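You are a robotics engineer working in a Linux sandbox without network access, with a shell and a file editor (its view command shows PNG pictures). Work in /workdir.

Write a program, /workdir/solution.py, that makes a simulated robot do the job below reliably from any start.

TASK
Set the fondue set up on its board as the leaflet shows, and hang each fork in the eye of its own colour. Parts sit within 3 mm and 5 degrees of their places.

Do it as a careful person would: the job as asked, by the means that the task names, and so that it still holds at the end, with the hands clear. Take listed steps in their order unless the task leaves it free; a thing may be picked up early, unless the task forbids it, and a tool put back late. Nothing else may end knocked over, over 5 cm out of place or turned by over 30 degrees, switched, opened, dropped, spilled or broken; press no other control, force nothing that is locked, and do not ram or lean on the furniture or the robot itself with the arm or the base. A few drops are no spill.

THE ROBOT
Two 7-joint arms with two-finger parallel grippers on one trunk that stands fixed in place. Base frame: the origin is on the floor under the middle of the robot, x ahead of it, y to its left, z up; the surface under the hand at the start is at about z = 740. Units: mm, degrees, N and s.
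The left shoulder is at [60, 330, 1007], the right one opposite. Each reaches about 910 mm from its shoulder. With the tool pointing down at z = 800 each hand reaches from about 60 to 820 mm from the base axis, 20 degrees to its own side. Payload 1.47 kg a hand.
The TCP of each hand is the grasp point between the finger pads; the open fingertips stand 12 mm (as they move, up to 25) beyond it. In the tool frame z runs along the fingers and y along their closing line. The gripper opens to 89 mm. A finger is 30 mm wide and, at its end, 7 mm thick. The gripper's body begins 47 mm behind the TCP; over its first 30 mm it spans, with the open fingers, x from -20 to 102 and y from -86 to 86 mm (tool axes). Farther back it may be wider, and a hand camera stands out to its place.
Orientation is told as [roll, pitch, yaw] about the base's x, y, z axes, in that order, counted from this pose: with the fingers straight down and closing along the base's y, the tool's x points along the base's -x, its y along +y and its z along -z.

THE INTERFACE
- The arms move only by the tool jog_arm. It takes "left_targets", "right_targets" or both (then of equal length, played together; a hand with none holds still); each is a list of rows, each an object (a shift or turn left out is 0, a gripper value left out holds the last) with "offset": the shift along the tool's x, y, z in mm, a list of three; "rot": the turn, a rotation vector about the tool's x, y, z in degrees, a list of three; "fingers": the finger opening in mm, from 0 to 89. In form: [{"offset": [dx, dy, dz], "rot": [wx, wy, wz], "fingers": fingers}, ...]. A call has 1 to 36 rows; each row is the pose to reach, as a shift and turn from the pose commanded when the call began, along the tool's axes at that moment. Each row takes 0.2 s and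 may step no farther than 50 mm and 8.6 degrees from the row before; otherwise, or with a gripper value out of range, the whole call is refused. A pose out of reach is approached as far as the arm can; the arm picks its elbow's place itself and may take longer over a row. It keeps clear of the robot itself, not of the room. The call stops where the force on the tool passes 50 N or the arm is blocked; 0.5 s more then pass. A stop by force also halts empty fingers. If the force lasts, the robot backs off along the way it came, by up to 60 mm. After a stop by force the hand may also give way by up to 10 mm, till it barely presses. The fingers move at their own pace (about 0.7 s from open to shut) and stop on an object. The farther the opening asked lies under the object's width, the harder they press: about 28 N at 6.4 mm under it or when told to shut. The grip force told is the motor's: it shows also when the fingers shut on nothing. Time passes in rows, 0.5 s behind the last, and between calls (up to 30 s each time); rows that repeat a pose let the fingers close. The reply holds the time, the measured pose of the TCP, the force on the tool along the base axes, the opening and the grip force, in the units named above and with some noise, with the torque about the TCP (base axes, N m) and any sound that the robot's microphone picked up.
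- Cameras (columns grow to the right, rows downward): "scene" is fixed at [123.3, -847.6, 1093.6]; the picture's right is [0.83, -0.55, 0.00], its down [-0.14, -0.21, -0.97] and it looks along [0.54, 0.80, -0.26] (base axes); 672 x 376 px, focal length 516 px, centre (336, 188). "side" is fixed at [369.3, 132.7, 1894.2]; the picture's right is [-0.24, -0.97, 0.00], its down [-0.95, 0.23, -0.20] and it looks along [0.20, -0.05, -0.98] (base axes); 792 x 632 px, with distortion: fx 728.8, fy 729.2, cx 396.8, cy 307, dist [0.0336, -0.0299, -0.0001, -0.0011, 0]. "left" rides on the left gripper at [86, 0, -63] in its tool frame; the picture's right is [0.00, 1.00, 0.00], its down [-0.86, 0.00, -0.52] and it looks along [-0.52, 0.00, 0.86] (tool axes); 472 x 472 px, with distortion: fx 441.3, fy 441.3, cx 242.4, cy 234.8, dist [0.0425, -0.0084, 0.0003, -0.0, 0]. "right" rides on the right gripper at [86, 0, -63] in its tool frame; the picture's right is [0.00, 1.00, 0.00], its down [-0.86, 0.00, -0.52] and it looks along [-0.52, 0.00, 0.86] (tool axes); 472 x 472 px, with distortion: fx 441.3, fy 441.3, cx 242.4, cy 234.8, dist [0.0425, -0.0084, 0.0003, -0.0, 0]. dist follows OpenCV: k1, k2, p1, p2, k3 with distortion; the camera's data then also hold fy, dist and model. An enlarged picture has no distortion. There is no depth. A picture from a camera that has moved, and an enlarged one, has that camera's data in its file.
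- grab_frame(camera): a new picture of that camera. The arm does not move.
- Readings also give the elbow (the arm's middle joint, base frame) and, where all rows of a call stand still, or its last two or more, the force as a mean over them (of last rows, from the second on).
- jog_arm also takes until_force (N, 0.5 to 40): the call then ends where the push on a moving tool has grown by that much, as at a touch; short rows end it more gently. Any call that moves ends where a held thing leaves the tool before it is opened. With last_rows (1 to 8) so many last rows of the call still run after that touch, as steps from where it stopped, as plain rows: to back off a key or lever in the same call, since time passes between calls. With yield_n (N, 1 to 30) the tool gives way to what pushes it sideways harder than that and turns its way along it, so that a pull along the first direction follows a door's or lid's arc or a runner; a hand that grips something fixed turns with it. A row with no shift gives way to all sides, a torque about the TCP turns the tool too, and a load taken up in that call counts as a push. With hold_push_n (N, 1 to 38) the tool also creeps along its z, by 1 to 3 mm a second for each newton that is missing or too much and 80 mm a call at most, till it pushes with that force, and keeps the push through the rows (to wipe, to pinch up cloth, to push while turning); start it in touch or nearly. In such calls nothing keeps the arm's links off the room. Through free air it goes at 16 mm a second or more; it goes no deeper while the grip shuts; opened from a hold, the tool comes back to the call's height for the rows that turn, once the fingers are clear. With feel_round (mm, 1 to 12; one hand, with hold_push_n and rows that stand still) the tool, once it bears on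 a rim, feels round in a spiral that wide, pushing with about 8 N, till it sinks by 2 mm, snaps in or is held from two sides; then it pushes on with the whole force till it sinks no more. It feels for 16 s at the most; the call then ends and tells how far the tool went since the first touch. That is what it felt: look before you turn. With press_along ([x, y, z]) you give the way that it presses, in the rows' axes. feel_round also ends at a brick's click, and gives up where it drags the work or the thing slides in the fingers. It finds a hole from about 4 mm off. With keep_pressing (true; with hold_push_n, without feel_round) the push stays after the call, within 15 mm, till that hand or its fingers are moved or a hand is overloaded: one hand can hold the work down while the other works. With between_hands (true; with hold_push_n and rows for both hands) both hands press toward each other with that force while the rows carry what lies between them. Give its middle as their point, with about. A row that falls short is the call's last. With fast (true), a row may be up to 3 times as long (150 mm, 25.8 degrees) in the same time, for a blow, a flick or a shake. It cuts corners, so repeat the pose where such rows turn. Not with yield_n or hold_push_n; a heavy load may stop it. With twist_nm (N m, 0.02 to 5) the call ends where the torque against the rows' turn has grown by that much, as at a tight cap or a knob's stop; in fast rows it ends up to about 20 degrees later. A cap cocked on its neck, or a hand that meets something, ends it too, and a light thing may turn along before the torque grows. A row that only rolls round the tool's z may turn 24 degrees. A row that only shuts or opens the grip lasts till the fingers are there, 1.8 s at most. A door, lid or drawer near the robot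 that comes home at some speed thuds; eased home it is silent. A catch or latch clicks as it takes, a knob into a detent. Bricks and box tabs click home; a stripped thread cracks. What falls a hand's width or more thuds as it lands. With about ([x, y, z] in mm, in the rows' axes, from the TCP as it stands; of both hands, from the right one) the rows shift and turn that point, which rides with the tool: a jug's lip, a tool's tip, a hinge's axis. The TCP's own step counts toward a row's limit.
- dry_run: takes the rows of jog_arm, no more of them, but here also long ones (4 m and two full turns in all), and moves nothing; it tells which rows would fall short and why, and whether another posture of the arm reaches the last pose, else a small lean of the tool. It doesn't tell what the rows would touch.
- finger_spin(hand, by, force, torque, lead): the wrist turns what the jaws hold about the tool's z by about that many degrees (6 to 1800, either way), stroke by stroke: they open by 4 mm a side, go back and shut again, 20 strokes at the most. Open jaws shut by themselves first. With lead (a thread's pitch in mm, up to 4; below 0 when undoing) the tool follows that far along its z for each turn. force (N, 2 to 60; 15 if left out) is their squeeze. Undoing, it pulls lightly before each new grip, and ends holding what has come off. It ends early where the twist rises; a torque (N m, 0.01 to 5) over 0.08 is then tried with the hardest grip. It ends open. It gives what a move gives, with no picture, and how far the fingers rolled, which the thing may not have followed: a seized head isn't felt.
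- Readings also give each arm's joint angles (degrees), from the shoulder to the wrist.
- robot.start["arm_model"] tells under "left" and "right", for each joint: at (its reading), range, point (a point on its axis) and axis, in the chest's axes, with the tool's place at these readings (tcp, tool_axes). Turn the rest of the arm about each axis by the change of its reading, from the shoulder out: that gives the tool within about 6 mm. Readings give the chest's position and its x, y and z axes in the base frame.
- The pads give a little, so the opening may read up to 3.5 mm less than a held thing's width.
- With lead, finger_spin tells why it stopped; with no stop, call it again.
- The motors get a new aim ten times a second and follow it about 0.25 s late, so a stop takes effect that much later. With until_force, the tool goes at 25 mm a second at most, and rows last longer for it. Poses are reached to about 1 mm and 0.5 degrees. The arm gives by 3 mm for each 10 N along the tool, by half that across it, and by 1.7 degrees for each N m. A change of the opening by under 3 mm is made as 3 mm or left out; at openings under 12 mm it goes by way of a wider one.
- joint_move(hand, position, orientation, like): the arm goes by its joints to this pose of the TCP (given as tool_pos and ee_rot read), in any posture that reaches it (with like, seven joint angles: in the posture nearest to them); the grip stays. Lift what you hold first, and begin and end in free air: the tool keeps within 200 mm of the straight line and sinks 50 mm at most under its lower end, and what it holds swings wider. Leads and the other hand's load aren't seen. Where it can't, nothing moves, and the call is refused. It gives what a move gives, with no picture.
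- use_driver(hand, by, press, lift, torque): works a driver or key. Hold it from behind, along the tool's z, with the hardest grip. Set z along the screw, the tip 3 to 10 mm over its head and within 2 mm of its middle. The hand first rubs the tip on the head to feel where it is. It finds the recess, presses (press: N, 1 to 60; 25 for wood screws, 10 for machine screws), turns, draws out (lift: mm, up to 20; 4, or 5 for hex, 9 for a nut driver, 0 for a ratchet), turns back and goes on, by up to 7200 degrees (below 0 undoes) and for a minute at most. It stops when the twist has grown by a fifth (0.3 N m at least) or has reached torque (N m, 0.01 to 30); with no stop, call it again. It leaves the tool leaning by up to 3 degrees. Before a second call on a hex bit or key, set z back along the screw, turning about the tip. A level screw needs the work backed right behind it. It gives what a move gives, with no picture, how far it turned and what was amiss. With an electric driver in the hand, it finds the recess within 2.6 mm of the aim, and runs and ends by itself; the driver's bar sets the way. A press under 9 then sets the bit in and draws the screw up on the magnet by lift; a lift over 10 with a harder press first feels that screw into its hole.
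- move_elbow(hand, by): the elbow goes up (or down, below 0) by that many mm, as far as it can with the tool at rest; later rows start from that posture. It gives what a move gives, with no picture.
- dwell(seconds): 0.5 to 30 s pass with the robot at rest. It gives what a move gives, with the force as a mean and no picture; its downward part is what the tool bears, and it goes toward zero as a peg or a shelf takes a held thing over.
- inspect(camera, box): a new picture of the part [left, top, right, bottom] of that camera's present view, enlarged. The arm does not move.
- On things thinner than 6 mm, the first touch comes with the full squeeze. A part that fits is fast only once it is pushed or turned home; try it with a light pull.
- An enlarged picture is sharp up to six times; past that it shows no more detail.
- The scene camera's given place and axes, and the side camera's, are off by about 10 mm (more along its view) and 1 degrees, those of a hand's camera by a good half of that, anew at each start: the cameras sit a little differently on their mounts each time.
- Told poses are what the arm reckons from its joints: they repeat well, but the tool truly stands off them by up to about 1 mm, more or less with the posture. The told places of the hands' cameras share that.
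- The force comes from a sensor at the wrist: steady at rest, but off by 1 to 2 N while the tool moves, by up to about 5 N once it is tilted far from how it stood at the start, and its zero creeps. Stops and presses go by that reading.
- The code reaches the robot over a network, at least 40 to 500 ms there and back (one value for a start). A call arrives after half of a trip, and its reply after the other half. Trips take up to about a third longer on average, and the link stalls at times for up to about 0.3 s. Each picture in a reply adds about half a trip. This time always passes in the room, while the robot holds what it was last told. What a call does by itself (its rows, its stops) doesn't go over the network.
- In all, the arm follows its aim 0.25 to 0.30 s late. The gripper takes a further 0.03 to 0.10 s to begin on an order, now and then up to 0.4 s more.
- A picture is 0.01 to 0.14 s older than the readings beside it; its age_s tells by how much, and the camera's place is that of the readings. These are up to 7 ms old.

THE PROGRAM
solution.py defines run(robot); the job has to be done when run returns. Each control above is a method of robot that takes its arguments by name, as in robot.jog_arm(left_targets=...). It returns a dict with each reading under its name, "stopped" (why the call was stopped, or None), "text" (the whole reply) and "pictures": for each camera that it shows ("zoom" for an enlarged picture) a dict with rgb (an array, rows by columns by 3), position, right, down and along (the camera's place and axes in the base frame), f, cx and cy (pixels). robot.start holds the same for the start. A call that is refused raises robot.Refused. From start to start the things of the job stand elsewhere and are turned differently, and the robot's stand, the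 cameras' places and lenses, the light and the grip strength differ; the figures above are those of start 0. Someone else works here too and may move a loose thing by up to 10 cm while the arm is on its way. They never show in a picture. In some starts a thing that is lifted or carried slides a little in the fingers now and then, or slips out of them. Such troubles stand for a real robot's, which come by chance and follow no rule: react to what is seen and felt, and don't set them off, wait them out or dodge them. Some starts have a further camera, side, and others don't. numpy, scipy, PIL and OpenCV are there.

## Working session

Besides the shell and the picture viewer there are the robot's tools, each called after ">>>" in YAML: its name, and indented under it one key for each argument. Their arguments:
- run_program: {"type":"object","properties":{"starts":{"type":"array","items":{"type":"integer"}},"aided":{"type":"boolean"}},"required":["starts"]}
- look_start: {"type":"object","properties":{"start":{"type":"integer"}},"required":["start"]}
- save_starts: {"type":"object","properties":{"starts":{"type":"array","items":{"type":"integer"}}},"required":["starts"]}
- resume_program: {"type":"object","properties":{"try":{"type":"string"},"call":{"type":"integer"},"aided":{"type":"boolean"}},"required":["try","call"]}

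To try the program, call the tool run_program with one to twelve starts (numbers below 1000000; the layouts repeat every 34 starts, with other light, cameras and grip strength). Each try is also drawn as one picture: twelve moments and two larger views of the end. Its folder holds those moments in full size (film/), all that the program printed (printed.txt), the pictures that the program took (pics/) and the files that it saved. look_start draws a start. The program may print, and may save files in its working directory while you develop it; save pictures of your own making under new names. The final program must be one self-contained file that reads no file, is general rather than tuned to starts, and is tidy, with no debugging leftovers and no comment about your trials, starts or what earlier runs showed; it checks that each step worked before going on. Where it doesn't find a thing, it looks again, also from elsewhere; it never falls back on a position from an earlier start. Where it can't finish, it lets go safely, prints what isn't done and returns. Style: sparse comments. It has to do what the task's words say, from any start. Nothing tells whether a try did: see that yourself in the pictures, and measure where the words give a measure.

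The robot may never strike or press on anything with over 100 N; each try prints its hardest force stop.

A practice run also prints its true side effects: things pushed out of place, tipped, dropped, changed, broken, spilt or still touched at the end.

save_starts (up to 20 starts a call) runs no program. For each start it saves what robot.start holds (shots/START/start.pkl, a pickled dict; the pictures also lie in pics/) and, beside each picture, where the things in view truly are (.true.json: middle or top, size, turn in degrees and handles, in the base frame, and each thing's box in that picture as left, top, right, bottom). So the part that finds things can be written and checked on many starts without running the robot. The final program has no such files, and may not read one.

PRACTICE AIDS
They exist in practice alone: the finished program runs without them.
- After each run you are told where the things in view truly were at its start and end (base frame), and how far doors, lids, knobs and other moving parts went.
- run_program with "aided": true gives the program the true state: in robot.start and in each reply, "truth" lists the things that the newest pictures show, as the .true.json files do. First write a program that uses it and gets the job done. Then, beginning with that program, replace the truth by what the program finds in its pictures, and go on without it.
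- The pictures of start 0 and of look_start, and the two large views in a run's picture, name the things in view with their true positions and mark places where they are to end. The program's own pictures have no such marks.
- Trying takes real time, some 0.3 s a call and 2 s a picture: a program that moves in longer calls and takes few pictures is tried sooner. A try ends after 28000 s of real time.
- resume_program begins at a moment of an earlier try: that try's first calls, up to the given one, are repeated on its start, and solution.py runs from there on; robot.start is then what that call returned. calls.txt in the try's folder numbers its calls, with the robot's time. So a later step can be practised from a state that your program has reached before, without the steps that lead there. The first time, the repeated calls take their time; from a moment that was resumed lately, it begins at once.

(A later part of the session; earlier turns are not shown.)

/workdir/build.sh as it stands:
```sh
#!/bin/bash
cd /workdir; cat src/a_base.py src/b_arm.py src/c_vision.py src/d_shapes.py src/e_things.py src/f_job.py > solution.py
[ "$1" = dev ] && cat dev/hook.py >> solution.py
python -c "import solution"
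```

```bash
cd /workdir && sed -n 1,380p src/f_job.py
```

```text
# ---------------------------------------------------------------- the job

# Where a camera stands to look over the table: x, y to the hand's own side, tilt of the tool.
STATIONS = [(480, 440, 33), (600, 430, 48), (600, 100, 48), (480, 100, 33)]
MORE_STATIONS = [(420, 270, 28), (450, 600, 36), (600, 560, 52), (630, 270, 52), (540, 0, 36)]
UNSEEN_ROOM = [prism(shift(650), TABLE + 170, half=(500, 900))]
LOOK_BACK = 70.0
BOARD_DISTANCE = 310.0


@dataclass
class Finding:
    seen: Sighting
    looks: Shape
    board: np.ndarray
    views: list


class Room:
    """What is known of the table, and the looking that keeps it true."""

    def __init__(self, robot):
        readings = dict(robot.start)
        self.hands = left, right = Hand(robot, readings, "left"), Hand(robot, readings, "right")
        left.other, right.other = right, left
        self.parked, self.things = set(), []
        self.board = self.leaflet = None
        self.brink = 0.0  # x of the table's front edge
        self.surveyed = self.board_in_doubt = False

    def pose_of(self, thing):
        return thing.pose if thing.sits is None else self.board @ thing.sits

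    def fixtures(self):
        board, behind = self.board, self.leaflet @ shift(250)
        return [prism(board @ shift(-100), TABLE + BOARD_TOP, half=(155, 85)), prism(board, TABLE + EYE_TOP, 47),
                prism(behind, TABLE + 265, half=(250, 210), lean=LEAFLET_LEAN),
                *[prism(board @ shift(*at), TABLE + 38, 11) for at in SOCKETS]]

    def obstacles(self, but=None):
        if self.leaflet is None:
            return UNSEEN_ROOM
        obstacles = self.fixtures() + ([] if self.surveyed else [prism(shift(650), TABLE + 90, half=(500, 900))])
        for thing in self.things:
            obstacles += thing.holder
            if thing is not but and self.pose_of(thing) is not None:
                bears = thing.sits is not None and thing.kind.radius > 10
                obstacles += thing.kind.prisms(self.pose_of(thing), 10 if bears else 0)
        return obstacles

    def placed(self, board):
        return [(thing.kind.shape, board @ thing.sits) for thing in self.things if thing.sits is not None]

    def scene(self):
        """The edges of the board and of all that is in place on it."""
        scene = BOARD_EDGES
        for shape, pose in self.placed(np.eye(4)):
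            scene = scene.joined(shape, pose)
        return scene

    def go(self, plan, load=np.zeros((0, 4))):
        if plan is None:
            raise OutOfReach("no arm gets there")
        if not plan.hand.other.busy:
            self.park(plan.hand.other)
        self.parked.discard(plan.hand)
        plan.hand.travel(plan.posture, self.obstacles(), load, self.brink)

    def park(self, hand):
        if hand not in self.parked:
            pose = shift(330, hand.side * 560, 1080) @ pointing(hand.side * 20, 10)
            plan = choose([(0, hand, None, [pose, pose])], [1], 89, self.obstacles())
            if plan is None:
                raise Setback(f"the {hand.name} hand has no place to wait")
            hand.travel(plan.posture, self.obstacles())
            self.parked.add(hand)

    def view_from(self, options):
        """A picture from the best of the options (cost, hand, pose) that an arm gets to."""
        options = [(cost, hand, pose, [shift(z=40) @ pose, pose]) for cost, hand, pose in options]
        for _ in range(3):
            plan = choose(options, [1], 89, grown(self.obstacles(), 15, 15))
            if plan is None:
                break
            with suppress(OutOfReach):
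                self.go(plan)
                if plan.hand.opening < 80:
                    plan.hand.fingers(89)
                plan.hand.move(plan.choice)
                return plan.hand.look()
            options = [option for option in options
                       if option[1] is not plan.hand or apart(option[2], plan.choice)[1] > 20]
        raise OutOfReach("no camera gets there")

    def viewpoints(self, target, distance, hands, bearing, tilt):
        return [(0.12 * abs(swing - bearing) + 0.35 * abs(lean - tilt) + 30 * (1 - near) + 4 * (hand in self.parked),
                 hand, viewpoint(target, pointing(hand.bearing(frame(target)) + swing, lean), near * distance))
                for hand in hands or self.hands for swing in range(-75, 76, 15)
                for lean in (10, 22, 33, 45, 58) for near in (1, 0.85)]

    def view_of(self, target, distance, hands=None, bearing=0, tilt=33):
        return self.view_from(self.viewpoints(target, distance, hands, bearing, tilt))

    def station_views(self, stations):
        for hand in sorted(self.hands, key=lambda hand: hand in self.parked):
            for x, y, tilt in stations:
                poses = [shift(x - back, hand.side * y, 1180) @ pointing(0, tilt) @ frame(-CAMERA[:3, 3])
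                         for back in (0, 30, 60)]
                with suppress(OutOfReach):
                    yield self.view_from([(8 * i, hand, pose) for i, pose in enumerate(poses)])

    def views_round(self, hints):
        for distance, hint in itertools.product((300, 420), hints):
            with suppress(OutOfReach):
                yield self.view_of((*hint[:2, 3], TABLE + 20), distance)

    def survey(self):
        views = list(self.station_views(STATIONS))
        for hand in self.hands:
            hand.balance = np.median([white_balance(view) for view in views if view.hand is hand], 0)
        self.find_board(views)
        self.find_leaflet(views)
        for hand in sorted(self.hands, key=lambda hand: hand in self.parked):
            self.calibrate(hand)
            hand.mount = hand.mount @ squint([view for view in views if view.hand is hand], BOARD_DISTANCE)
        self.find_leaflet(views)
        self.brink = table_edge(views)
        self.things = fondue_set(self.board)
        self.identify(views)
        if any(thing.pose is None for thing in self.things):
            self.identify(views + list(self.station_views(MORE_STATIONS)))
        self.surveyed = True

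    def find_board(self, views):
        """Searches the views, and then from elsewhere, for the board with all that is in place on it."""
        looks = replace(self.scene(), paint=BOARD.paint)
        further = ([view] for view in self.station_views(MORE_STATIONS[::-1] + STATIONS))
        for batch in itertools.chain([views], further):
            sightings = [seen for view in batch for seen in search(view, looks, shift(z=TABLE), 2)]
            best = max(sightings, key=lambda seen: seen.quality, default=None)
            if best and best.quality > 0.55:
                self.board = best.pose
                return
        raise Setback("the board is not to be seen")

    def board_view(self, hands=None, bearing=0, tilt=33):
        return self.view_of(apply(self.board, [(-85, 0, 80)])[0], BOARD_DISTANCE, hands, bearing, tilt)

    def refind_board(self, thing):
        """The thing may be lying in its place, so what it would hide there does not count."""
        view, others = self.board_view(), [(thing.kind.shape, self.board @ thing.place)]
        if self.track_board(view, 12, others).edges < 0.5:
            self.find_board([view])
        views = [self.board_view(bearing=bearing) for bearing in (-45, 45)]
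        others = [(thing.kind.shape, self.board @ thing.place)]
        board = self.follow_board(views[-1], 12, others)
        self.board = refine(views, BOARD, board, level(BOARD, 3, 1), board @ shift(-100), others + self.placed(board))
        self.board_in_doubt = False

    def find_leaflet(self, views):
        behind = shift(self.board[0, 3] + 180, self.board[1, 3], TABLE)
        stages = [((160, 330, 24), (10, 15, 4)), ((12, 20, 4), (2, 4, 1))]
        self.leaflet = best_painted(views, LEAFLET, behind, stages)[0]

    def calibrate(self, hand):
        """Finds how the camera sits on this hand, from several views of the board."""
        for _ in range(4):
            views, poses = [], []
            for bearing, tilt in ((0, 33), (60, 33), (0, 58), (-60, 33), (0, 10)):
                view = self.board_view([hand], bearing, tilt)
                seen = track(view, BOARD, self.board, level(BOARD, 22, 4, 12), (10, 10, 10, 1, 1, 3))
                if seen.edges < 0.5:
                    self.find_board([view])
                    break
                views.append(view)
                poses.append(seen.pose)
            else:
                board, correction, misfit = calibrate(views, BOARD, poses, self.board)
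                if misfit < 1.3:
                    self.board, hand.mount = board, hand.mount @ correction
                    return
        raise Setback(f"the {hand.name} camera's views of the board disagree")

    def track_board(self, view, span, others):
        spread = level(BOARD, span / 2, span / 8)
        return track(view, self.scene(), self.board, level(BOARD, span, span / 4), spread, view.middle, others, 120)

    def follow_board(self, view, span, others):
        seen = self.track_board(view, span, others)
        if seen.edges < 0.36:
            self.board_in_doubt = True
            raise Setback("the board has been moved")
        return seen.pose

    def measure_board(self, view, others):
        """Where a picture shows the board. In the end only its own edges count, as the parts on it have play."""
        board = self.follow_board(view, 6, others)
        if offset(board @ inverse(self.board) @ view.middle, view.middle) > 3.5:
            self.board, self.board_in_doubt = board, True
        return refine([view], BOARD, board, level(BOARD, 1, 0.4), view.middle, others + self.placed(board))

    def weighed(self, board, kind):
        """Between what was known of the board and what is seen now; a wide part hides much of it."""
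        return between(self.board, board, [0.4 if kind.radius > 60 else 0.8])[0]

    def taken(self):
        return self.fixtures() + [prism for thing in self.things if self.pose_of(thing) is not None
                                  for prism in thing.kind.prisms(self.pose_of(thing))]

    def oriented(self, views, kind, pose, margin=0.0):
        """The pose; or, of a lying rod, the pose end for end if the pictures show it so."""
        if not (kind.rod and lies(pose)):
            return pose
        pivot, ways = shift(z=kind.centre), []
        for swing in (0, 180):
            poses = np.array([pose @ pivot @ turn("x", swing + angle) @ inverse(pivot) for angle in range(-3, 4)])
            scores = sum(view.edge_score(poses, *view.facing(kind.rod.tail, poses[3], 2), 1.5) for view in views)
            overhangs = kind.axis(poses[3], 2)[:, 0].min() < self.brink - 30
            ways.append((scores.max() - 0.5 * overhangs, poses[scores.argmax()]))
        return ways[1][1] if ways[1][0] > ways[0][0] + margin else pose

    def identify(self, views):
        """Gives each thing that is not yet in sight the best free sighting of its kind, as it is laid out."""
        missing, found = [thing for thing in self.things if thing.pose is None], []
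        for kind, view in itertools.product(dict.fromkeys(thing.kind for thing in missing), views):
            rest, looks = kind.rests[0]
            for seen in search(view, looks, rest, 5 if kind.shape is LEG else 2, self.taken()):
                pose = self.oriented(views, kind, seen.pose)
                found.append((0.6 * agreement(views, looks, pose).quality + 0.4 * seen.quality, kind, pose, looks))
        for score, kind, pose, looks in sorted(found, key=lambda entry: -entry[0]):
            thing = next((thing for thing in missing if thing.kind is kind and thing.pose is None), None)
            if thing and score > 0.6 and room_gaps(pose[None, :3, 3] + (0, 0, 5), 0, self.taken())[0] > 3:
                self.note(thing, pose, looks, views)

    def note(self, thing, pose, looks, views):
        """Records where a loose thing is, and what it rests on."""
        thing.pose, thing.looks = pose, looks
        if looks is LEG_IN_BLOCK:
            thing.holder = [prism(pose, TABLE + 25, 28)]
        elif thing.kind.hangs and not self.surveyed:
            thing.holder = [rod(*apply(pose, ends), radius, TABLE + top) for ends, radius, top in RACK_PARTS]
        elif thing.kind.shape is RING and (thing.holder or not self.surveyed):
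            stages = [((91, 91, 90), (7, 7, 9)), ((6, 6, 8), (2, 2, 2))]
            slat, score = best_painted(views, SLAT, shift(*pose[:2, 3], TABLE + 12), stages, self.brink + 15)
            if score > 0.72:
                thing.holder = [prism(slat, TABLE + 12, half=(60, 19))]

    def rests(self, thing):
        return thing.kind.rests + [(shift(z=TABLE + thing.place[2, 3]), thing.kind.shape.bare)]

    def find(self, thing, hints):
        """Looks for a thing until there is no doubt; if doubt remains, the likeliest finding is taken."""
        best, trust = None, 0.0
        for finding in filter(None, self.findings(thing, hints)):
            seated = thing.kind.rod is not None and thing.fits(finding.seen.pose, finding.board)
            if finding.seen.edges + 0.1 * seated > trust:
                best, trust = finding, finding.seen.edges + 0.1 * seated
            if trust > thing.kind.sure:
                break
        if best is None:
            raise DeadEnd("it is not to be seen")
        if not thing.settle(best.seen.pose, best.board):
            self.note(thing, best.seen.pose, best.looks, best.views)

    def findings(self, thing, hints):
        """Examines the thing's place, what may be it round the hints, and then what may be it all over the table."""
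        kind, place, tried = thing.kind, self.board @ thing.place, []
        if any(offset(hint, place) < 110 for hint in hints):
            with suppress(OutOfReach):
                yield self.examine(thing, [(turned_like(place, hints[-1], kind.period), kind.shape.bare)])
        for view in itertools.chain(self.views_round(hints), self.station_views(STATIONS + MORE_STATIONS)):
            sightings = [(seen.quality + 0.1 * self.borne(thing, seen.pose), seen.pose, looks)
                         for rest, looks in self.rests(thing) for seen in search(view, looks, rest, 2, self.taken())
                         if seen.edges > 0.37 and self.possible(thing, seen.pose)]
            guesses = [guess for merit, *guess in sorted(sightings, key=lambda entry: -entry[0]) if merit > 0.64]
            for middle in [kind.middle(pose) for pose, _ in guesses[:4]]:
                if all(length(middle - other) > 30 for other in tried):
                    tried.append(middle)
                    here = [guess for guess in guesses if length(kind.middle(guess[0]) - middle) <= 30]
                    with suppress(OutOfReach):
                        yield self.examine(thing, here, [view])

    def examine(self, thing, guesses, earlier=()):
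        """Looks from two sides at guesses (pose, looks) for one spot; gives a finding if the thing may be there."""
        pose, looks = guesses[0]
        kind, board = thing.kind, self.board
        target, distance = kind.middle(pose), 230 + 0.5 * kind.sweep
        first = self.view_of(target, distance, None, -45, 58)
        views = [*earlier, first, self.view_of(target, distance, [first.hand], 45, 58)]
        if offset(pose, board @ thing.place) < 40:
            board = self.measure_board(views[-1], [(looks, pose)])
            others = [(looks, pose)] + self.placed(board)
            board = at_height(refine(views[-2:], BOARD, board, (3, 3, 3, 0, 0, 0.5), frame(target), others), TABLE)
        others, bare = [(self.scene(), board)], kind.shape.bare
        free = locate(views, looks, pose, kind.centre, 35 if earlier else 6, others)
        roughs = [free] + [guess[0] for guess in guesses]
        fits = [(1 if self.borne(thing, fit) else 0.85, fit, own)
                for fit, own in self.at_rest(views, thing, roughs, others)]
        if self.borne(thing, free) and not any(alike(fit[1], free, kind.centre, 6, 2.5) for fit in fits):
            fits.append((0.8 if kind.rod else 0.9, free, replace(looks.bare, contrast=1)))
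        fits = [(weight * sum(view.evidence(bare, fit, others) for view in views),
                 agreement(views, own if own.contrast < 1 else own.bare, fit, others), own)
                for weight, fit, own in fits if self.possible(thing, fit)]
        fits = [fit for fit in fits if fit[1].edges > 0.8 * kind.sure and fit[1].quality > 0.6]
        if not fits:
            return None
        _, seen, looks = max(fits, key=lambda fit: fit[0])
        return Finding(replace(seen, pose=self.oriented(views, kind, kind.unrolled(seen.pose))), looks, board, views)

    def at_rest(self, views, thing, roughs, others):
        """(pose, looks) for each usual way of lying that looks like one of the rough poses."""
        kind, place, tried = thing.kind, self.board @ thing.place, []
        for rough, (rest, looks) in itertools.product(roughs, self.rests(thing)):
            centre, height = (rough @ shift(z=kind.centre))[None, :3, 3], (rest @ shift(z=kind.centre))[2, 3]
            at = views[0].ground(views[0].project(centre), height)[0]
            pose = standing(*at[:2], 0, yaw_of(kind.unrolled(rough))) @ rest
            sunk = offset(pose, place) < 10 and 1 < place[2, 3] - pose[2, 3] < 10
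            known = any(own is looks and max(apart(other, pose)) < 2 for other, own in tried)
            if alike(pose, rough, kind.centre, 25, 12) and not sunk and not known:
                tried.append((pose, looks))
                pose = track(views[-1], looks, pose, level(looks, 4, 2), level(looks, 2, 2), others=others).pose
                yield refine(views, looks, pose, level(looks, 2, 2), frame(kind.middle(pose)), others), looks

    def borne(self, thing, pose):
        """Whether the thing could rest so: not in the table, and not in the air."""
        kind = thing.kind
        axis, girth = kind.axis(pose, 12), (2 if kind.hangs else kind.radius) * np.sin(np.radians(lean_of(pose)))
        heights = axis[:, 2] - girth - TABLE
        propped = room_gaps(axis, kind.radius, self.obstacles(but=thing)).min() < 8
        return heights.min() > -4 - girth / 2 and (propped or (heights.max() < 12 if kind.rod else heights.min() < 5))

    def possible(self, thing, pose):
        """Whether the pose is over the table, and not that of another thing, a fixture or a picture on the leaflet."""
        kind, (board, tree, leaflet, *others) = thing.kind, self.fixtures()
        middle, axis = kind.middle(pose), kind.axis(pose, 12)
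        steep_fork = kind.hangs and abs(lean_of(pose) - 90) > 30  # the leaflet's margin looks like one
        others += grown([leaflet], 20 * steep_fork)
        loose = [other for other in self.things if other is not thing and other.sits is None and other.pose is not None]
        others += [prism for other in loose for prism in other.kind.prisms(other.pose)]
        if (middle[0] < self.brink - 25 or room_gaps(axis + (0, 0, 5), 0, [board]).min() <= 0
                or room_gaps(middle[None], min(9, kind.radius - 6), others)[0] <= 0
                or (not kind.rod and room_gaps(middle[None] * (1, 1, 0), 5, [tree])[0] <= 0)):
            return False
        return not any(other.kind is kind and length(kind.middle(self.board @ other.sits) - middle) < 10
                       for other in self.things if other.sits is not None)

    def confirm(self, view, thing, span):
        """Measures a loose thing anew."""
        looks, others = thing.looks, [(self.scene(), self.board)]
        seen = track(view, looks, thing.pose, level(looks, span, span / 2), level(looks, 3, 2), others=others)
        if seen.edges < 0.4 or seen.paint < 0.5 or self.oriented([view], thing.kind, seen.pose, 0.15) is not seen.pose:
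            raise Setback("it is not as it was")
        thing.pose = seen.pose

    def verify(self, view, thing, pose):
        """Whether one picture leaves no doubt that the thing sits in its place, near this pose."""
        looks = thing.kind.shape.bare
        board = self.weighed(self.measure_board(view, [(looks, pose)]), thing.kind)
        others = [(self.scene(), board)]
        seen = track(view, looks, pose, level(looks, 3, 4), level(looks, 2, 2), others=others)
        free = track(view, looks, seen.pose, (8, 8, 6, 0, 0, 0), (4, 4, 4, 5, 5, 3), others=others)
        return seen.edges > max(0.5, free.edges - 0.06) and seen.paint > 0.45 and thing.settle(seen.pose, board)


def alike(a, b, centre, distance, angle):
    """Whether two poses have nearly the same axis, and the same point at this height on it."""
    relative = inverse(a @ shift(z=centre)) @ b @ shift(z=centre)
    return length(relative[:3, 3]) < distance and lean_of(relative) < angle


def swung(view, kind, pose, merit):
    """The best fit of a held rod that has swung between the pads; the pose has its upper end about right."""
    end = frame(kind.axis(pose, 2)[1], view.tool[:3, :3])
    poses = swings(end, pose, np.outer(np.arange(-18, 18, 0.5), (0, 0, 0, 0, 1, 0)))
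    return refine([view], kind.shape, max(poses, key=merit), (3, 1, 3, 0.4, 2, 0.4), end)


def likeness(a, b):
```

```bash
cd /workdir && sed -n 381,760p src/f_job.py
```

```text
    """From 1 for two poses of the tool that put the fingers in the same places, down to 0."""
    tips = (apply(a, [(0, 0, 22)]) - apply(b, [(0, 0, 22)]))[0] * (1, 1, 4)
    return ramp(length(tips) + 40 * length(np.cross(a[:3, 1], b[:3, 1])) + 15 * length(a[:3, 2] - b[:3, 2]), 40, 0)


def carry_way(start, goal, radius, obstacles, brink):
    """Points for the underside of a load. They keep it low and over bare table, where a fall does little harm."""
    t, aside = np.linspace(0, 1, 9)[:, None], unit(np.cross(goal - start, (0, 0, 1)))
    ways = np.array([start + (goal - start) * t + aside * 3 * t * (1 - t) * (a + (b - a) * t)
                     for a, b in itertools.product(range(-300, 301, 60), repeat=2)]) * (1, 1, 0)
    steps, levels = np.diff(ways, axis=1), TABLE + np.arange(45, 330, 10)
    ground = ways[:, :-1, None] + steps[:, :, None] * np.linspace(0, 1, 4)[:, None]
    points = ground[..., None, :] + np.outer(levels, (0, 0, 1))
    clear = (room_gaps(points, 22, grown(obstacles, radius)) > 0) & (room_gaps(points + (0, 0, 150), 95, obstacles) > 0)
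    heights = levels[(~clear[..., :-1]).sum(-1).max(-1)]
    risks = 60 * (room_gaps(ground, radius, obstacles) < 10) + 200 * ramp(ground[..., 0], brink + 150, brink + 40)
    best = (length(steps) * (heights - TABLE + 30 + risks.mean(-1))).sum(1).argmin()
    ways[best, :, 2] = np.maximum(np.r_[start[2], heights[best]], np.r_[heights[best], goal[2]])
    return ways[best]


class Job(Room):
    """Puts the things in their places."""

    def pick_keys(self, thing, grip):
        tool = thing.pose @ grip.pose
        return [thing.kind.viewpoint(thing.pose, tool), tool @ shift(z=-LOOK_BACK), tool]

    def leave_keys(self, thing, goal, tool):
        return [tool, tool @ shift(z=-45), thing.kind.viewpoint(goal, tool)]

    def usable(self, thing, grips):
        """(cost, hand, grip) for the grips that keep the fingers off the table; what has failed costs more."""
        def dread(hand, tool):
            return sum(5 * (other is hand) + 20 * likeness(tool, failed) for other, failed in thing.misses)

        return [(grip.cost + 3 * (hand in self.parked) + dread(hand, thing.pose @ grip.pose), hand, grip)
                for hand in self.hands for grip in grips if grip.clears(thing.pose)]

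    def plan_direct(self, thing):
        if not lies(thing.pose):
            return self.plan_carry(thing, self.board @ thing.place, thing.kind.period, thing.kind.grips)
        return self.plan_lift(thing) if thing.kind.rod else None

    def plan_carry(self, thing, goal, period, grips):
        """One of the grips, and a way to the goal; this may be turned about the vertical by whole periods."""
        kind, start, obstacles, options = thing.kind, thing.pose, self.obstacles(but=thing), []
        attitudes = between(start, turn("z", yaw_of(start) - yaw_of(goal)) @ goal, np.minimum(np.arange(9) / 4, 1))
        hang, sweep = max(map(kind.depth, attitudes)), max(kind.sweep, lies(start) * np.abs(kind.extent).max())
        ends = start[:3, 3] + (0, 0, 50 - hang), goal[:3, 3] + (0, 0, min(kind.engage, 25) + 35 - hang)
        points = carry_way(*ends, sweep, obstacles, self.brink)

        @cache
        def way(spin, lift):
            return np.array([frame(point + (0, 0, hang + lift), (turn("z", spin * i / 8) @ attitude)[:3, :3])
                             for i, (point, attitude) in enumerate(zip(points, attitudes))])

        for cost, hand, grip in self.usable(thing, grips):
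            tool, natural = start @ grip.pose, hand.bearing(goal) - hand.bearing(start)
            swing = abs(wrap(yaw_of(tool) + 180 - hand.bearing(tool)))
            if (swing > 100 and lean_of(tool) < 165 and lean_of(start) < 5) or not grip.clears(goal):
                continue
            first, pick = wrap(yaw_of(goal) - yaw_of(start), period) if period else natural, self.pick_keys(thing, grip)
            for spin in [first + n * (period or 30) for n in range(-2, 3) if abs(first + n * period) < 280]:
                end = at_height(way(spin, 0)[-1], goal[2, 3])
                leave, bother = self.leave_keys(thing, end, end @ grip.pose), 0.04 * swing + 0.03 * abs(spin - natural)
                options += [(cost + bother + 0.3 * lift, hand, (grip, way(spin, lift), end),
                             [*pick, *way(spin, lift) @ grip.pose, *leave]) for lift in (0, 80)]
        return choose(options, [2, 3, 2] + [2] * 8 + [2, 2, 2], grips[0].opening, obstacles)

    def plan_lift(self, thing):
        """A grip on a lying rod, for a hand that can also stand it in its place."""
        grips, options = thing.kind.rod.end_grips, []
        for (cost, hand, grip), outwards in itertools.product(self.usable(thing, grips), (0, -70, 90)):
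            raised = shift(*spot(hand.bearing(thing.pose), outwards), 170) @ thing.pose
            way = [shift(z=50) @ thing.pose, raised]
            keys = self.pick_keys(thing, grip) + [pose @ grip.pose for pose in way]
            risk = max(0, self.brink + 90 - raised[0, 3]) / 5 + abs(outwards) / 40
            options.append((cost + risk, hand, (grip, way, None), keys))
        while options:
            plan = choose(options, [2, 3, 2, 4], grips[0].opening, self.obstacles(but=thing))
            if plan is None or self.plan_stand(plan.hand, thing, plan.choice[0]):
                return plan
            options = [option for option in options if option[1] is not plan.hand]
        return None

    def plan_stand(self, hand, thing, grip):
        """A side from which to bring the thing, upright, over its place."""
        place, obstacles, options = self.board @ thing.place, self.obstacles(but=thing), []
        for swing in range(-105, 106, 15):
            goal = standing(*place[:3, 3], hand.bearing(place) + swing + 180)
            above = shift(z=thing.kind.engage + 10) @ goal
            before = above @ shift(120, 0, 30)
            tips = segment(*[apply(pose, [(0, 0, thing.kind.extent[0])])[0] for pose in (before, above)], 20)
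            if room_gaps(tips, 0, obstacles).min() > 8:
                keys = [before @ grip.pose, above @ grip.pose] + self.leave_keys(thing, goal, goal @ grip.pose)
                options.append((0.1 * abs(swing), hand, None, keys))
        return choose(options, [3, 5, 2, 2], grip.opening, obstacles)

    def free_spots(self, thing, lean, near):
        """Some poses on the table, with this lean, that are clear of everything; the handiest come first."""
        kind, obstacles, spots = thing.kind, self.obstacles(but=thing), []
        for x, y in itertools.product(range(400, 700, 30), range(-540, 541, 30)):
            goal = shift(x, y, TABLE + kind.depth(turn("y", lean))) @ turn("y", -lean)
            free = room_gaps(kind.axis(goal, 8) * (1, 1, 0), kind.sweep, obstacles).min()
            if free > (40 if lean else 25) and x > self.brink + 100:
                spots.append((np.hypot(x - 530, abs(y) - 330) + 0.3 * offset(goal, near), goal))
        return [goal for _, goal in sorted(spots, key=lambda entry: entry[0])[:32:4]]

    def plan_stopover(self, thing):
        """A way to a spot from which the thing can go on. A tipped part is righted as far as a hand can turn it."""
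        kind, start, lean = thing.kind, thing.pose, lean_of(thing.pose)
        families, stages = [kind.grips], [(0, 0, 0)]
        if kind.rod and (kind.hangs or lean > 8):
            families = kind.lying_grips
            stages = [(90, 360, roll) for roll in ((0, 45, -45, 90, -90) if lean < 70 else (0,))]
        elif lies(start):
            families = kind.lying_grips
            stages = [(to, 90, 0) for to in (0, 20, 40, 90) if 45 < lean - to < 112] + [(lean, 360, 0)]
        for to, period, roll in stages:
            thing.pose = start @ turn("z", roll)
            for goal in self.free_spots(thing, to, start):
                plans = [self.plan_carry(thing, goal, period, grips) for grips in families]
                plan = max(filter(None, plans), key=lambda plan: plan.score, default=None)
                if plan and ((to and not kind.rod) or self.plan_direct(replace(thing, pose=plan.choice[2], misses=[]))):
                    return plan
        thing.pose = start
        return None

    def pick(self, plan, thing):
        """Takes the thing; gives its pose in the tool's frame."""
        hand, grip, planned = plan.hand, plan.choice[0], thing.pose
        self.go(plan)
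        hand.width = grip.width
        hand.fingers(grip.opening)
        for step, span in enumerate((12, 5)):
            hand.move(self.pick_keys(thing, grip)[step])
            self.confirm(hand.look(), thing, span)
        if offset(thing.pose, planned) > 9:
            raise Setback("it has been moved")
        tool = thing.pose @ grip.pose
        hand.move(tool @ shift(z=-42))
        if hand.feel(tool, 5, 4) and apart(hand.pose, tool)[0] > 6:
            raise Setback(f"the fingers met something {apart(hand.pose, tool)[0]:.0f} mm short of it")
        hand.fingers(0)
        if not hand.holds:
            raise Setback(f"the fingers closed to {hand.gap:.0f} mm")
        held = inverse(hand.pose) @ thing.pose
        return shift(y=inverse(grip.pose)[1, 3] - held[1, 3]) @ held

    def measure_held(self, view, kind, held):
        """Where the held thing is; it may have slid between the pads."""
        shape, pads = kind.shape.bare, view.tool @ shift(z=16)
        span, spread = (2, 1.5, 2, 0, 0, 0), np.array([1, 1, 1, 0.4, 1.2, 0.4])
        if kind.period:  # pinched at its rim, it droops and swings
            span, spread = (0, 0, 2, 4, 0, 6), np.array([0.5, 1, 1, 2.5, 1.2, 3])
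        firm = track(view, shape, view.tool @ held, span, spread, pads, lever=50).pose
        spread = np.maximum(spread, (3, 0, 3, 0, 3, 0))
        slid = track(view, shape, firm, (13, 0, 13, 0, 14, 0), spread, pads, lever=50).pose
        merit, doubt = partial(view.evidence, shape, par=0.1), 0.07 * len(view.outline(shape, firm)[0])
        if kind.rod:
            slid = swung(view, kind, slid, merit)
        return slid if merit(slid) > merit(firm) + doubt else firm

    def measure_fork(self, view, kind, held, board):
        """The handle's end shows where a held fork is, but only an enlarged picture of the rest how it leans."""
        pads, spread = view.tool @ shift(z=16), (3, 1, 3, 0.4, 1, 0.4)
        squared = held @ turn("z", yaw_of(inverse(held)))  # two flats of the handle lie on the pads
        pose = track(view, FORK_END, view.tool @ squared, (13, 0, 13, 0, 0, 0), spread, pads).pose
        ends = view.project(kind.axis(pose, 2))
        half = np.ptp(ends, axis=0).max() / 2 + 52
        middle = np.clip(ends.mean(0) - (0, 8), half, view.size - half)
        close = view.hand.look(np.r_[middle - half, middle + half].astype(int).tolist())
        pose = track(close, FORK_END, pose, (1, 0.5, 1, 0, 0, 0), spread, pads).pose
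        ray = unit(kind.axis(pose, 2)[1] - close.camera[:3, 3])
        merit = partial(close.evidence, FORK_BODY, others=[(EYE_RIMS, board)], step=0.35, par=0.1)
        fits = [swung(close, kind, shift(*depth * ray) @ pose, merit) for depth in range(-9, 10, 3)]
        pose = max(fits, key=lambda fit: close.evidence(kind.shape, fit, [(EYE_RIMS, board)]) + merit(fit))
        needed = np.clip(0.3 * len(close.outline(FORK_BODY, pose)[0]), 10, 28)
        if merit(pose, others=()) < needed or judge(close, FORK_END, pose).edges < 0.45:
            raise Setback("it cannot be made out between the pads")
        return close, pose

    def sight(self, hand, thing, held, board=None):
        """Measures the held thing, in the tool's frame, and the board with one look."""
        kind, view = thing.kind, hand.look()
        if kind.hangs:
            close, pose = self.measure_fork(view, kind, held, self.board if board is None else board)
        else:
            close, pose = view, self.measure_held(view, kind, held)
        seen = inverse(view.tool) @ pose
        others = [(kind.shape, pose)]
        if board is None:
            return seen, self.measure_board(view, others)
        span, spread = level(BOARD, 2 * kind.hangs, 0), level(BOARD, 0.5, 0.1)
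        return seen, track(close, BOARD_EDGES, board, span, spread, close.middle, others + self.placed(board)).pose

    def witness(self, hand, thing, held):
        """Measures the held thing against the board with the other hand's camera, which sees all of it."""
        kind, pose, arm = thing.kind, hand.pose @ held, [(Balls(hand.balls()), np.eye(4))]
        looks, others = kind.shape.bare, arm + [(self.scene(), self.board)]
        marks = apply(pose, np.vstack([points for _, points in looks.paint]))
        options = [(cost + 80 * hidden(marks, tool @ CAMERA, others).mean(), other, tool)
                   for cost, other, tool in self.viewpoints(kind.middle(pose), 330, [hand.other], 0, 58)]
        thing.pose = pose
        try:
            view = self.view_from(options)
        finally:
            self.park(hand.other)
            thing.pose = None
        seen = judge(view, looks, locate([view], looks, pose, kind.centre, 0, others), others)
        if seen.edges < 0.65 or seen.share < 0.4:
            raise OutOfReach("the other hand has no view of it")
        board = self.measure_board(view, arm + [(looks, seen.pose)])
        return inverse(hand.pose) @ self.board @ inverse(board) @ seen.pose, self.board

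    def lower(self, hand, kind, tool):
        """Goes down until the thing bears, and past a catch; gives how far above the tool's pose it ends."""
        for force in (kind.weight + 3, kind.weight + 8):
            stages = [(kind.engage - 25, 1.5), (8, 5)] * (kind.engage > 40) + [(-5 - force, 1.5)]
            if not any(hand.feel(shift(z=height) @ tool, force, pace)
                       for height, pace in stages if tool[2, 3] + height < hand.aim[2, 3]):
                self.board_in_doubt = True
                raise Setback("nothing bears it in its place")
            if not hand.holds:
                raise Setback("it slipped out")
            high = hand.pose[2, 3] - tool[2, 3]
            if not 2.2 < high < min(kind.engage + 1, 100):
                break
        return high

    def deliver(self, hand, thing, held):
        """Brings the held thing from above its place into it; gives its pose."""
        kind = thing.kind
        snug = min(max(kind.engage / 2, kind.engage - 7), 15)
        held, board = self.sight(hand, thing, held)
        for attempt in range(3):
            for again in (True, False):
                goal = turned_like(self.weighed(board, kind) @ thing.place, hand.pose @ held, kind.period)
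                hand.move(shift(z=kind.engage + 10) @ goal @ inverse(held), pace=25)
                if again:
                    held, board = self.sight(hand, thing, held, board)
                    hand.aim = hand.pose
                if again and kind.shape is POT:
                    with suppress(OutOfReach):
                        held, board = self.witness(hand, thing, held)
            miss = goal @ shift(*spot(120 * attempt, min(attempt, 1)))
            if self.lower(hand, kind, miss @ inverse(held)) <= snug:
                return goal
            hand.move(at_height(hand.aim, (goal @ inverse(held))[2, 3] + kind.engage + 10), pace=15)
        self.board_in_doubt = True
        raise Setback("it does not go in")

    def let_go(self, hand, thing, pose):
        hand.fingers(hand.width + 10)
        hand.move(*self.leave_keys(thing, pose, hand.aim)[1:])

    def transfer(self, thing):
        """One try at bringing a loose thing into its place, or to a spot from which that can be done."""
        kind, direct = thing.kind, self.plan_direct(thing)
        detour = self.plan_stopover(thing) if direct is None or len(thing.misses) % 4 == 3 else None
        plan = detour or direct
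        if plan is None:
            raise DeadEnd("no hand can take it to its place")
        hand, (grip, way, end), planned = plan.hand, plan.choice, thing.pose
        thing.misses.append((hand, planned @ grip.pose))
        held = self.pick(plan, thing)
        origin, thing.pose, lifted = thing.pose, None, None
        way = np.array([origin @ inverse(planned) @ way[0], *way[1:]])
        try:
            for stretch in np.array_split(way, 3 if kind.shape is RING else 1):
                hand.move(*stretch @ inverse(held), pace=25)
                if not hand.holds:
                    raise Setback("it has slipped")
            if detour:
                self.set_down(hand, thing, end, held)
                thing.misses.clear()
                return self.find(thing, [end])
            if lies(origin):
                lifted = Plan(hand, None, hand.posture)
                self.go(self.plan_stand(hand, thing, grip), kind.balls(held))
            goal = self.deliver(hand, thing, held)
        except Setback:
            hand.call("dwell", seconds=1)
            if hand.holds:
                self.take_back(hand, thing, held, way, lifted)
                self.set_down(hand, thing, origin, held)
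            elif hand.pinches:
                self.find_room(hand, thing, held)
            raise
        self.let_go(hand, thing, goal)
        thing.misses.pop()
        thing.placings += 1
        if kind.shape is POT or not self.verify(hand.look(), thing, goal):
            self.find(thing, [goal])

    def take_back(self, hand, thing, held, way, lifted):
        """Retraces the way of the held thing; lifted is where a rod was before it was stood up."""
        pose, clear = hand.aim @ held, self.board @ thing.place @ shift(z=thing.kind.engage + 30)
        if offset(pose, clear) < 20 and pose[2, 3] < clear[2, 3]:
            hand.move(at_height(pose, clear[2, 3]) @ inverse(held), pace=25)
        if lifted:
            self.go(lifted, thing.kind.balls(held))
        nearest = length((way - hand.aim @ held)[:, :3, 3]).argmin()
        hand.move(*way[nearest::-1] @ inverse(held), pace=25)

    def find_room(self, hand, thing, held):
        """Takes a thing that has swung between the pads over a free spot. A ring on edge is leaned right side up."""
        lean = turn("x", -50 * np.sign(held[1, 3]) * (thing.kind.shape is RING))
        tools = [(0.5 * i, goal @ shift(z=30) @ pointing(bearing, 0) @ lean @ shift(z=-thing.kind.sweep))
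                 for i, goal in enumerate(self.free_spots(thing, 0, hand.pose)) for bearing in range(-180, 180, 30)]
        options = [(cost, hand, shift(z=90) @ tool, [shift(z=90) @ tool, shift(z=-25) @ tool]) for cost, tool in tools]
        plan = choose(options, [3], hand.gap + 11, self.obstacles())
        self.go(plan, np.array([(0, 0, thing.kind.sweep, thing.kind.sweep)]))
        hand.move(plan.choice, pace=25)

    def set_down(self, hand, thing, pose, held):
        tool = pose @ inverse(held)
        hand.move(shift(z=35) @ tool, pace=25)
        hand.feel(shift(z=-14 - thing.kind.weight) @ tool, thing.kind.weight + 3)
        self.let_go(hand, thing, pose)

    def withdraw(self, hand):
        """Puts down whatever the fingers are shut on, and rises into free air."""
        if hand.busy:
            if hand.pinches:
                hand.feel(at_height(hand.aim, TABLE + 25), 6, 5)
            hand.fingers(hand.gap + 11)
        for back in (0, 50):
            with suppress(Setback):
                pose = hand.aim @ shift(z=-back)
                return hand.move(pose, at_height(pose, max(pose[2, 3], TABLE + 250)), pace=25)

    def fit(self, thing):
        """Brings the thing into its place, with several tries; gives what is amiss, or None."""
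        hints, trouble, patience = [], None, 16
        while patience > 0:
            patience -= 1
            try:
                if self.board_in_doubt:
                    self.refind_board(thing)
                if self.pose_of(thing) is None:
                    self.find(thing, hints)
                if thing.sits is None:
                    hints, trouble = [thing.pose], "it sits badly"
                    self.transfer(thing)
                if thing.sits is not None:
                    return None
            except Setback as setback:
                trouble, thing.pose = setback, None
                patience -= 3 * isinstance(setback, DeadEnd)
                for hand in set(self.hands) - self.parked:
                    hints = [hand.pose] + hints[-1:]
                    self.withdraw(hand)
        return trouble

    def work(self):
        self.survey()
        for thing in self.things:
            trouble = self.fit(thing)
            if trouble:
                print(f"The {thing.name} is not in place: {trouble}")
                if not thing.kind.hangs:
                    return


def run(robot):
    job = Job(robot)
    try:
        job.work()
    except Setback as setback:
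        print("Stopped:", setback)
    for hand in sorted(job.hands, key=lambda hand: hand in job.parked):
        with suppress(Setback):
            job.park(hand)
    undone = [thing.name for thing in job.things if thing.sits is None] if job.things else ["everything"]
    print("Not done: " + ", ".join(undone) if undone else "The fondue set is up.")
```

```bash
cd /workdir && ./build.sh && wc -l solution.py && grep -n -i -E "truth|open\(|pickle|hook|debug|TODO|start [0-9]|aided" solution.py; awk 'length>120' solution.py | wc -l; python -m pyflakes solution.py 2>&1 | head; python - <<'E'
import ast,re,collections
s=open('/workdir/solution.py').read()
t=ast.parse(s)
names=[n.name for n in ast.walk(t) if isinstance(n,(ast.FunctionDef,ast.ClassDef))]+[x.id for n in t.body if isinstance(n,ast.Assign) for x in ast.walk(n) if isinstance(x,ast.Name) and isinstance(x.ctx,ast.Store)]
for n in sorted(set(names)):
    if len(re.findall(r'\b'+n+r'\b',s))<2: print('unused',n)
E
cp -r src dev/src_v9; cat dev/chk.py; ls runs | tail -3; ls runs/034_start125
```

```text
2095 solution.py
0
python3.13: No module named pyflakes
unused run
# reads pasted end-truth? no: summarises out.txt of runs
import sys,glob,re
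for r in sorted(glob.glob(sys.argv[1])):
    L=open(r+'/out.txt').read().split('\n')
    print(r[-14:],'slid',sum('SLID' in l for l in L),'setbacks',sum('SETBACK' in l for l in L),'examines',sum('examine' in l for l in L),'verifyF',[l.split('verify ')[1].split(' False')[0] for l in L if 'verify' in l and 'False' in l])
034_start130
034_start131
034_start132
calls.txt
film
film.png
log.pkl
out.txt
pics
printed.txt
solution.py
```

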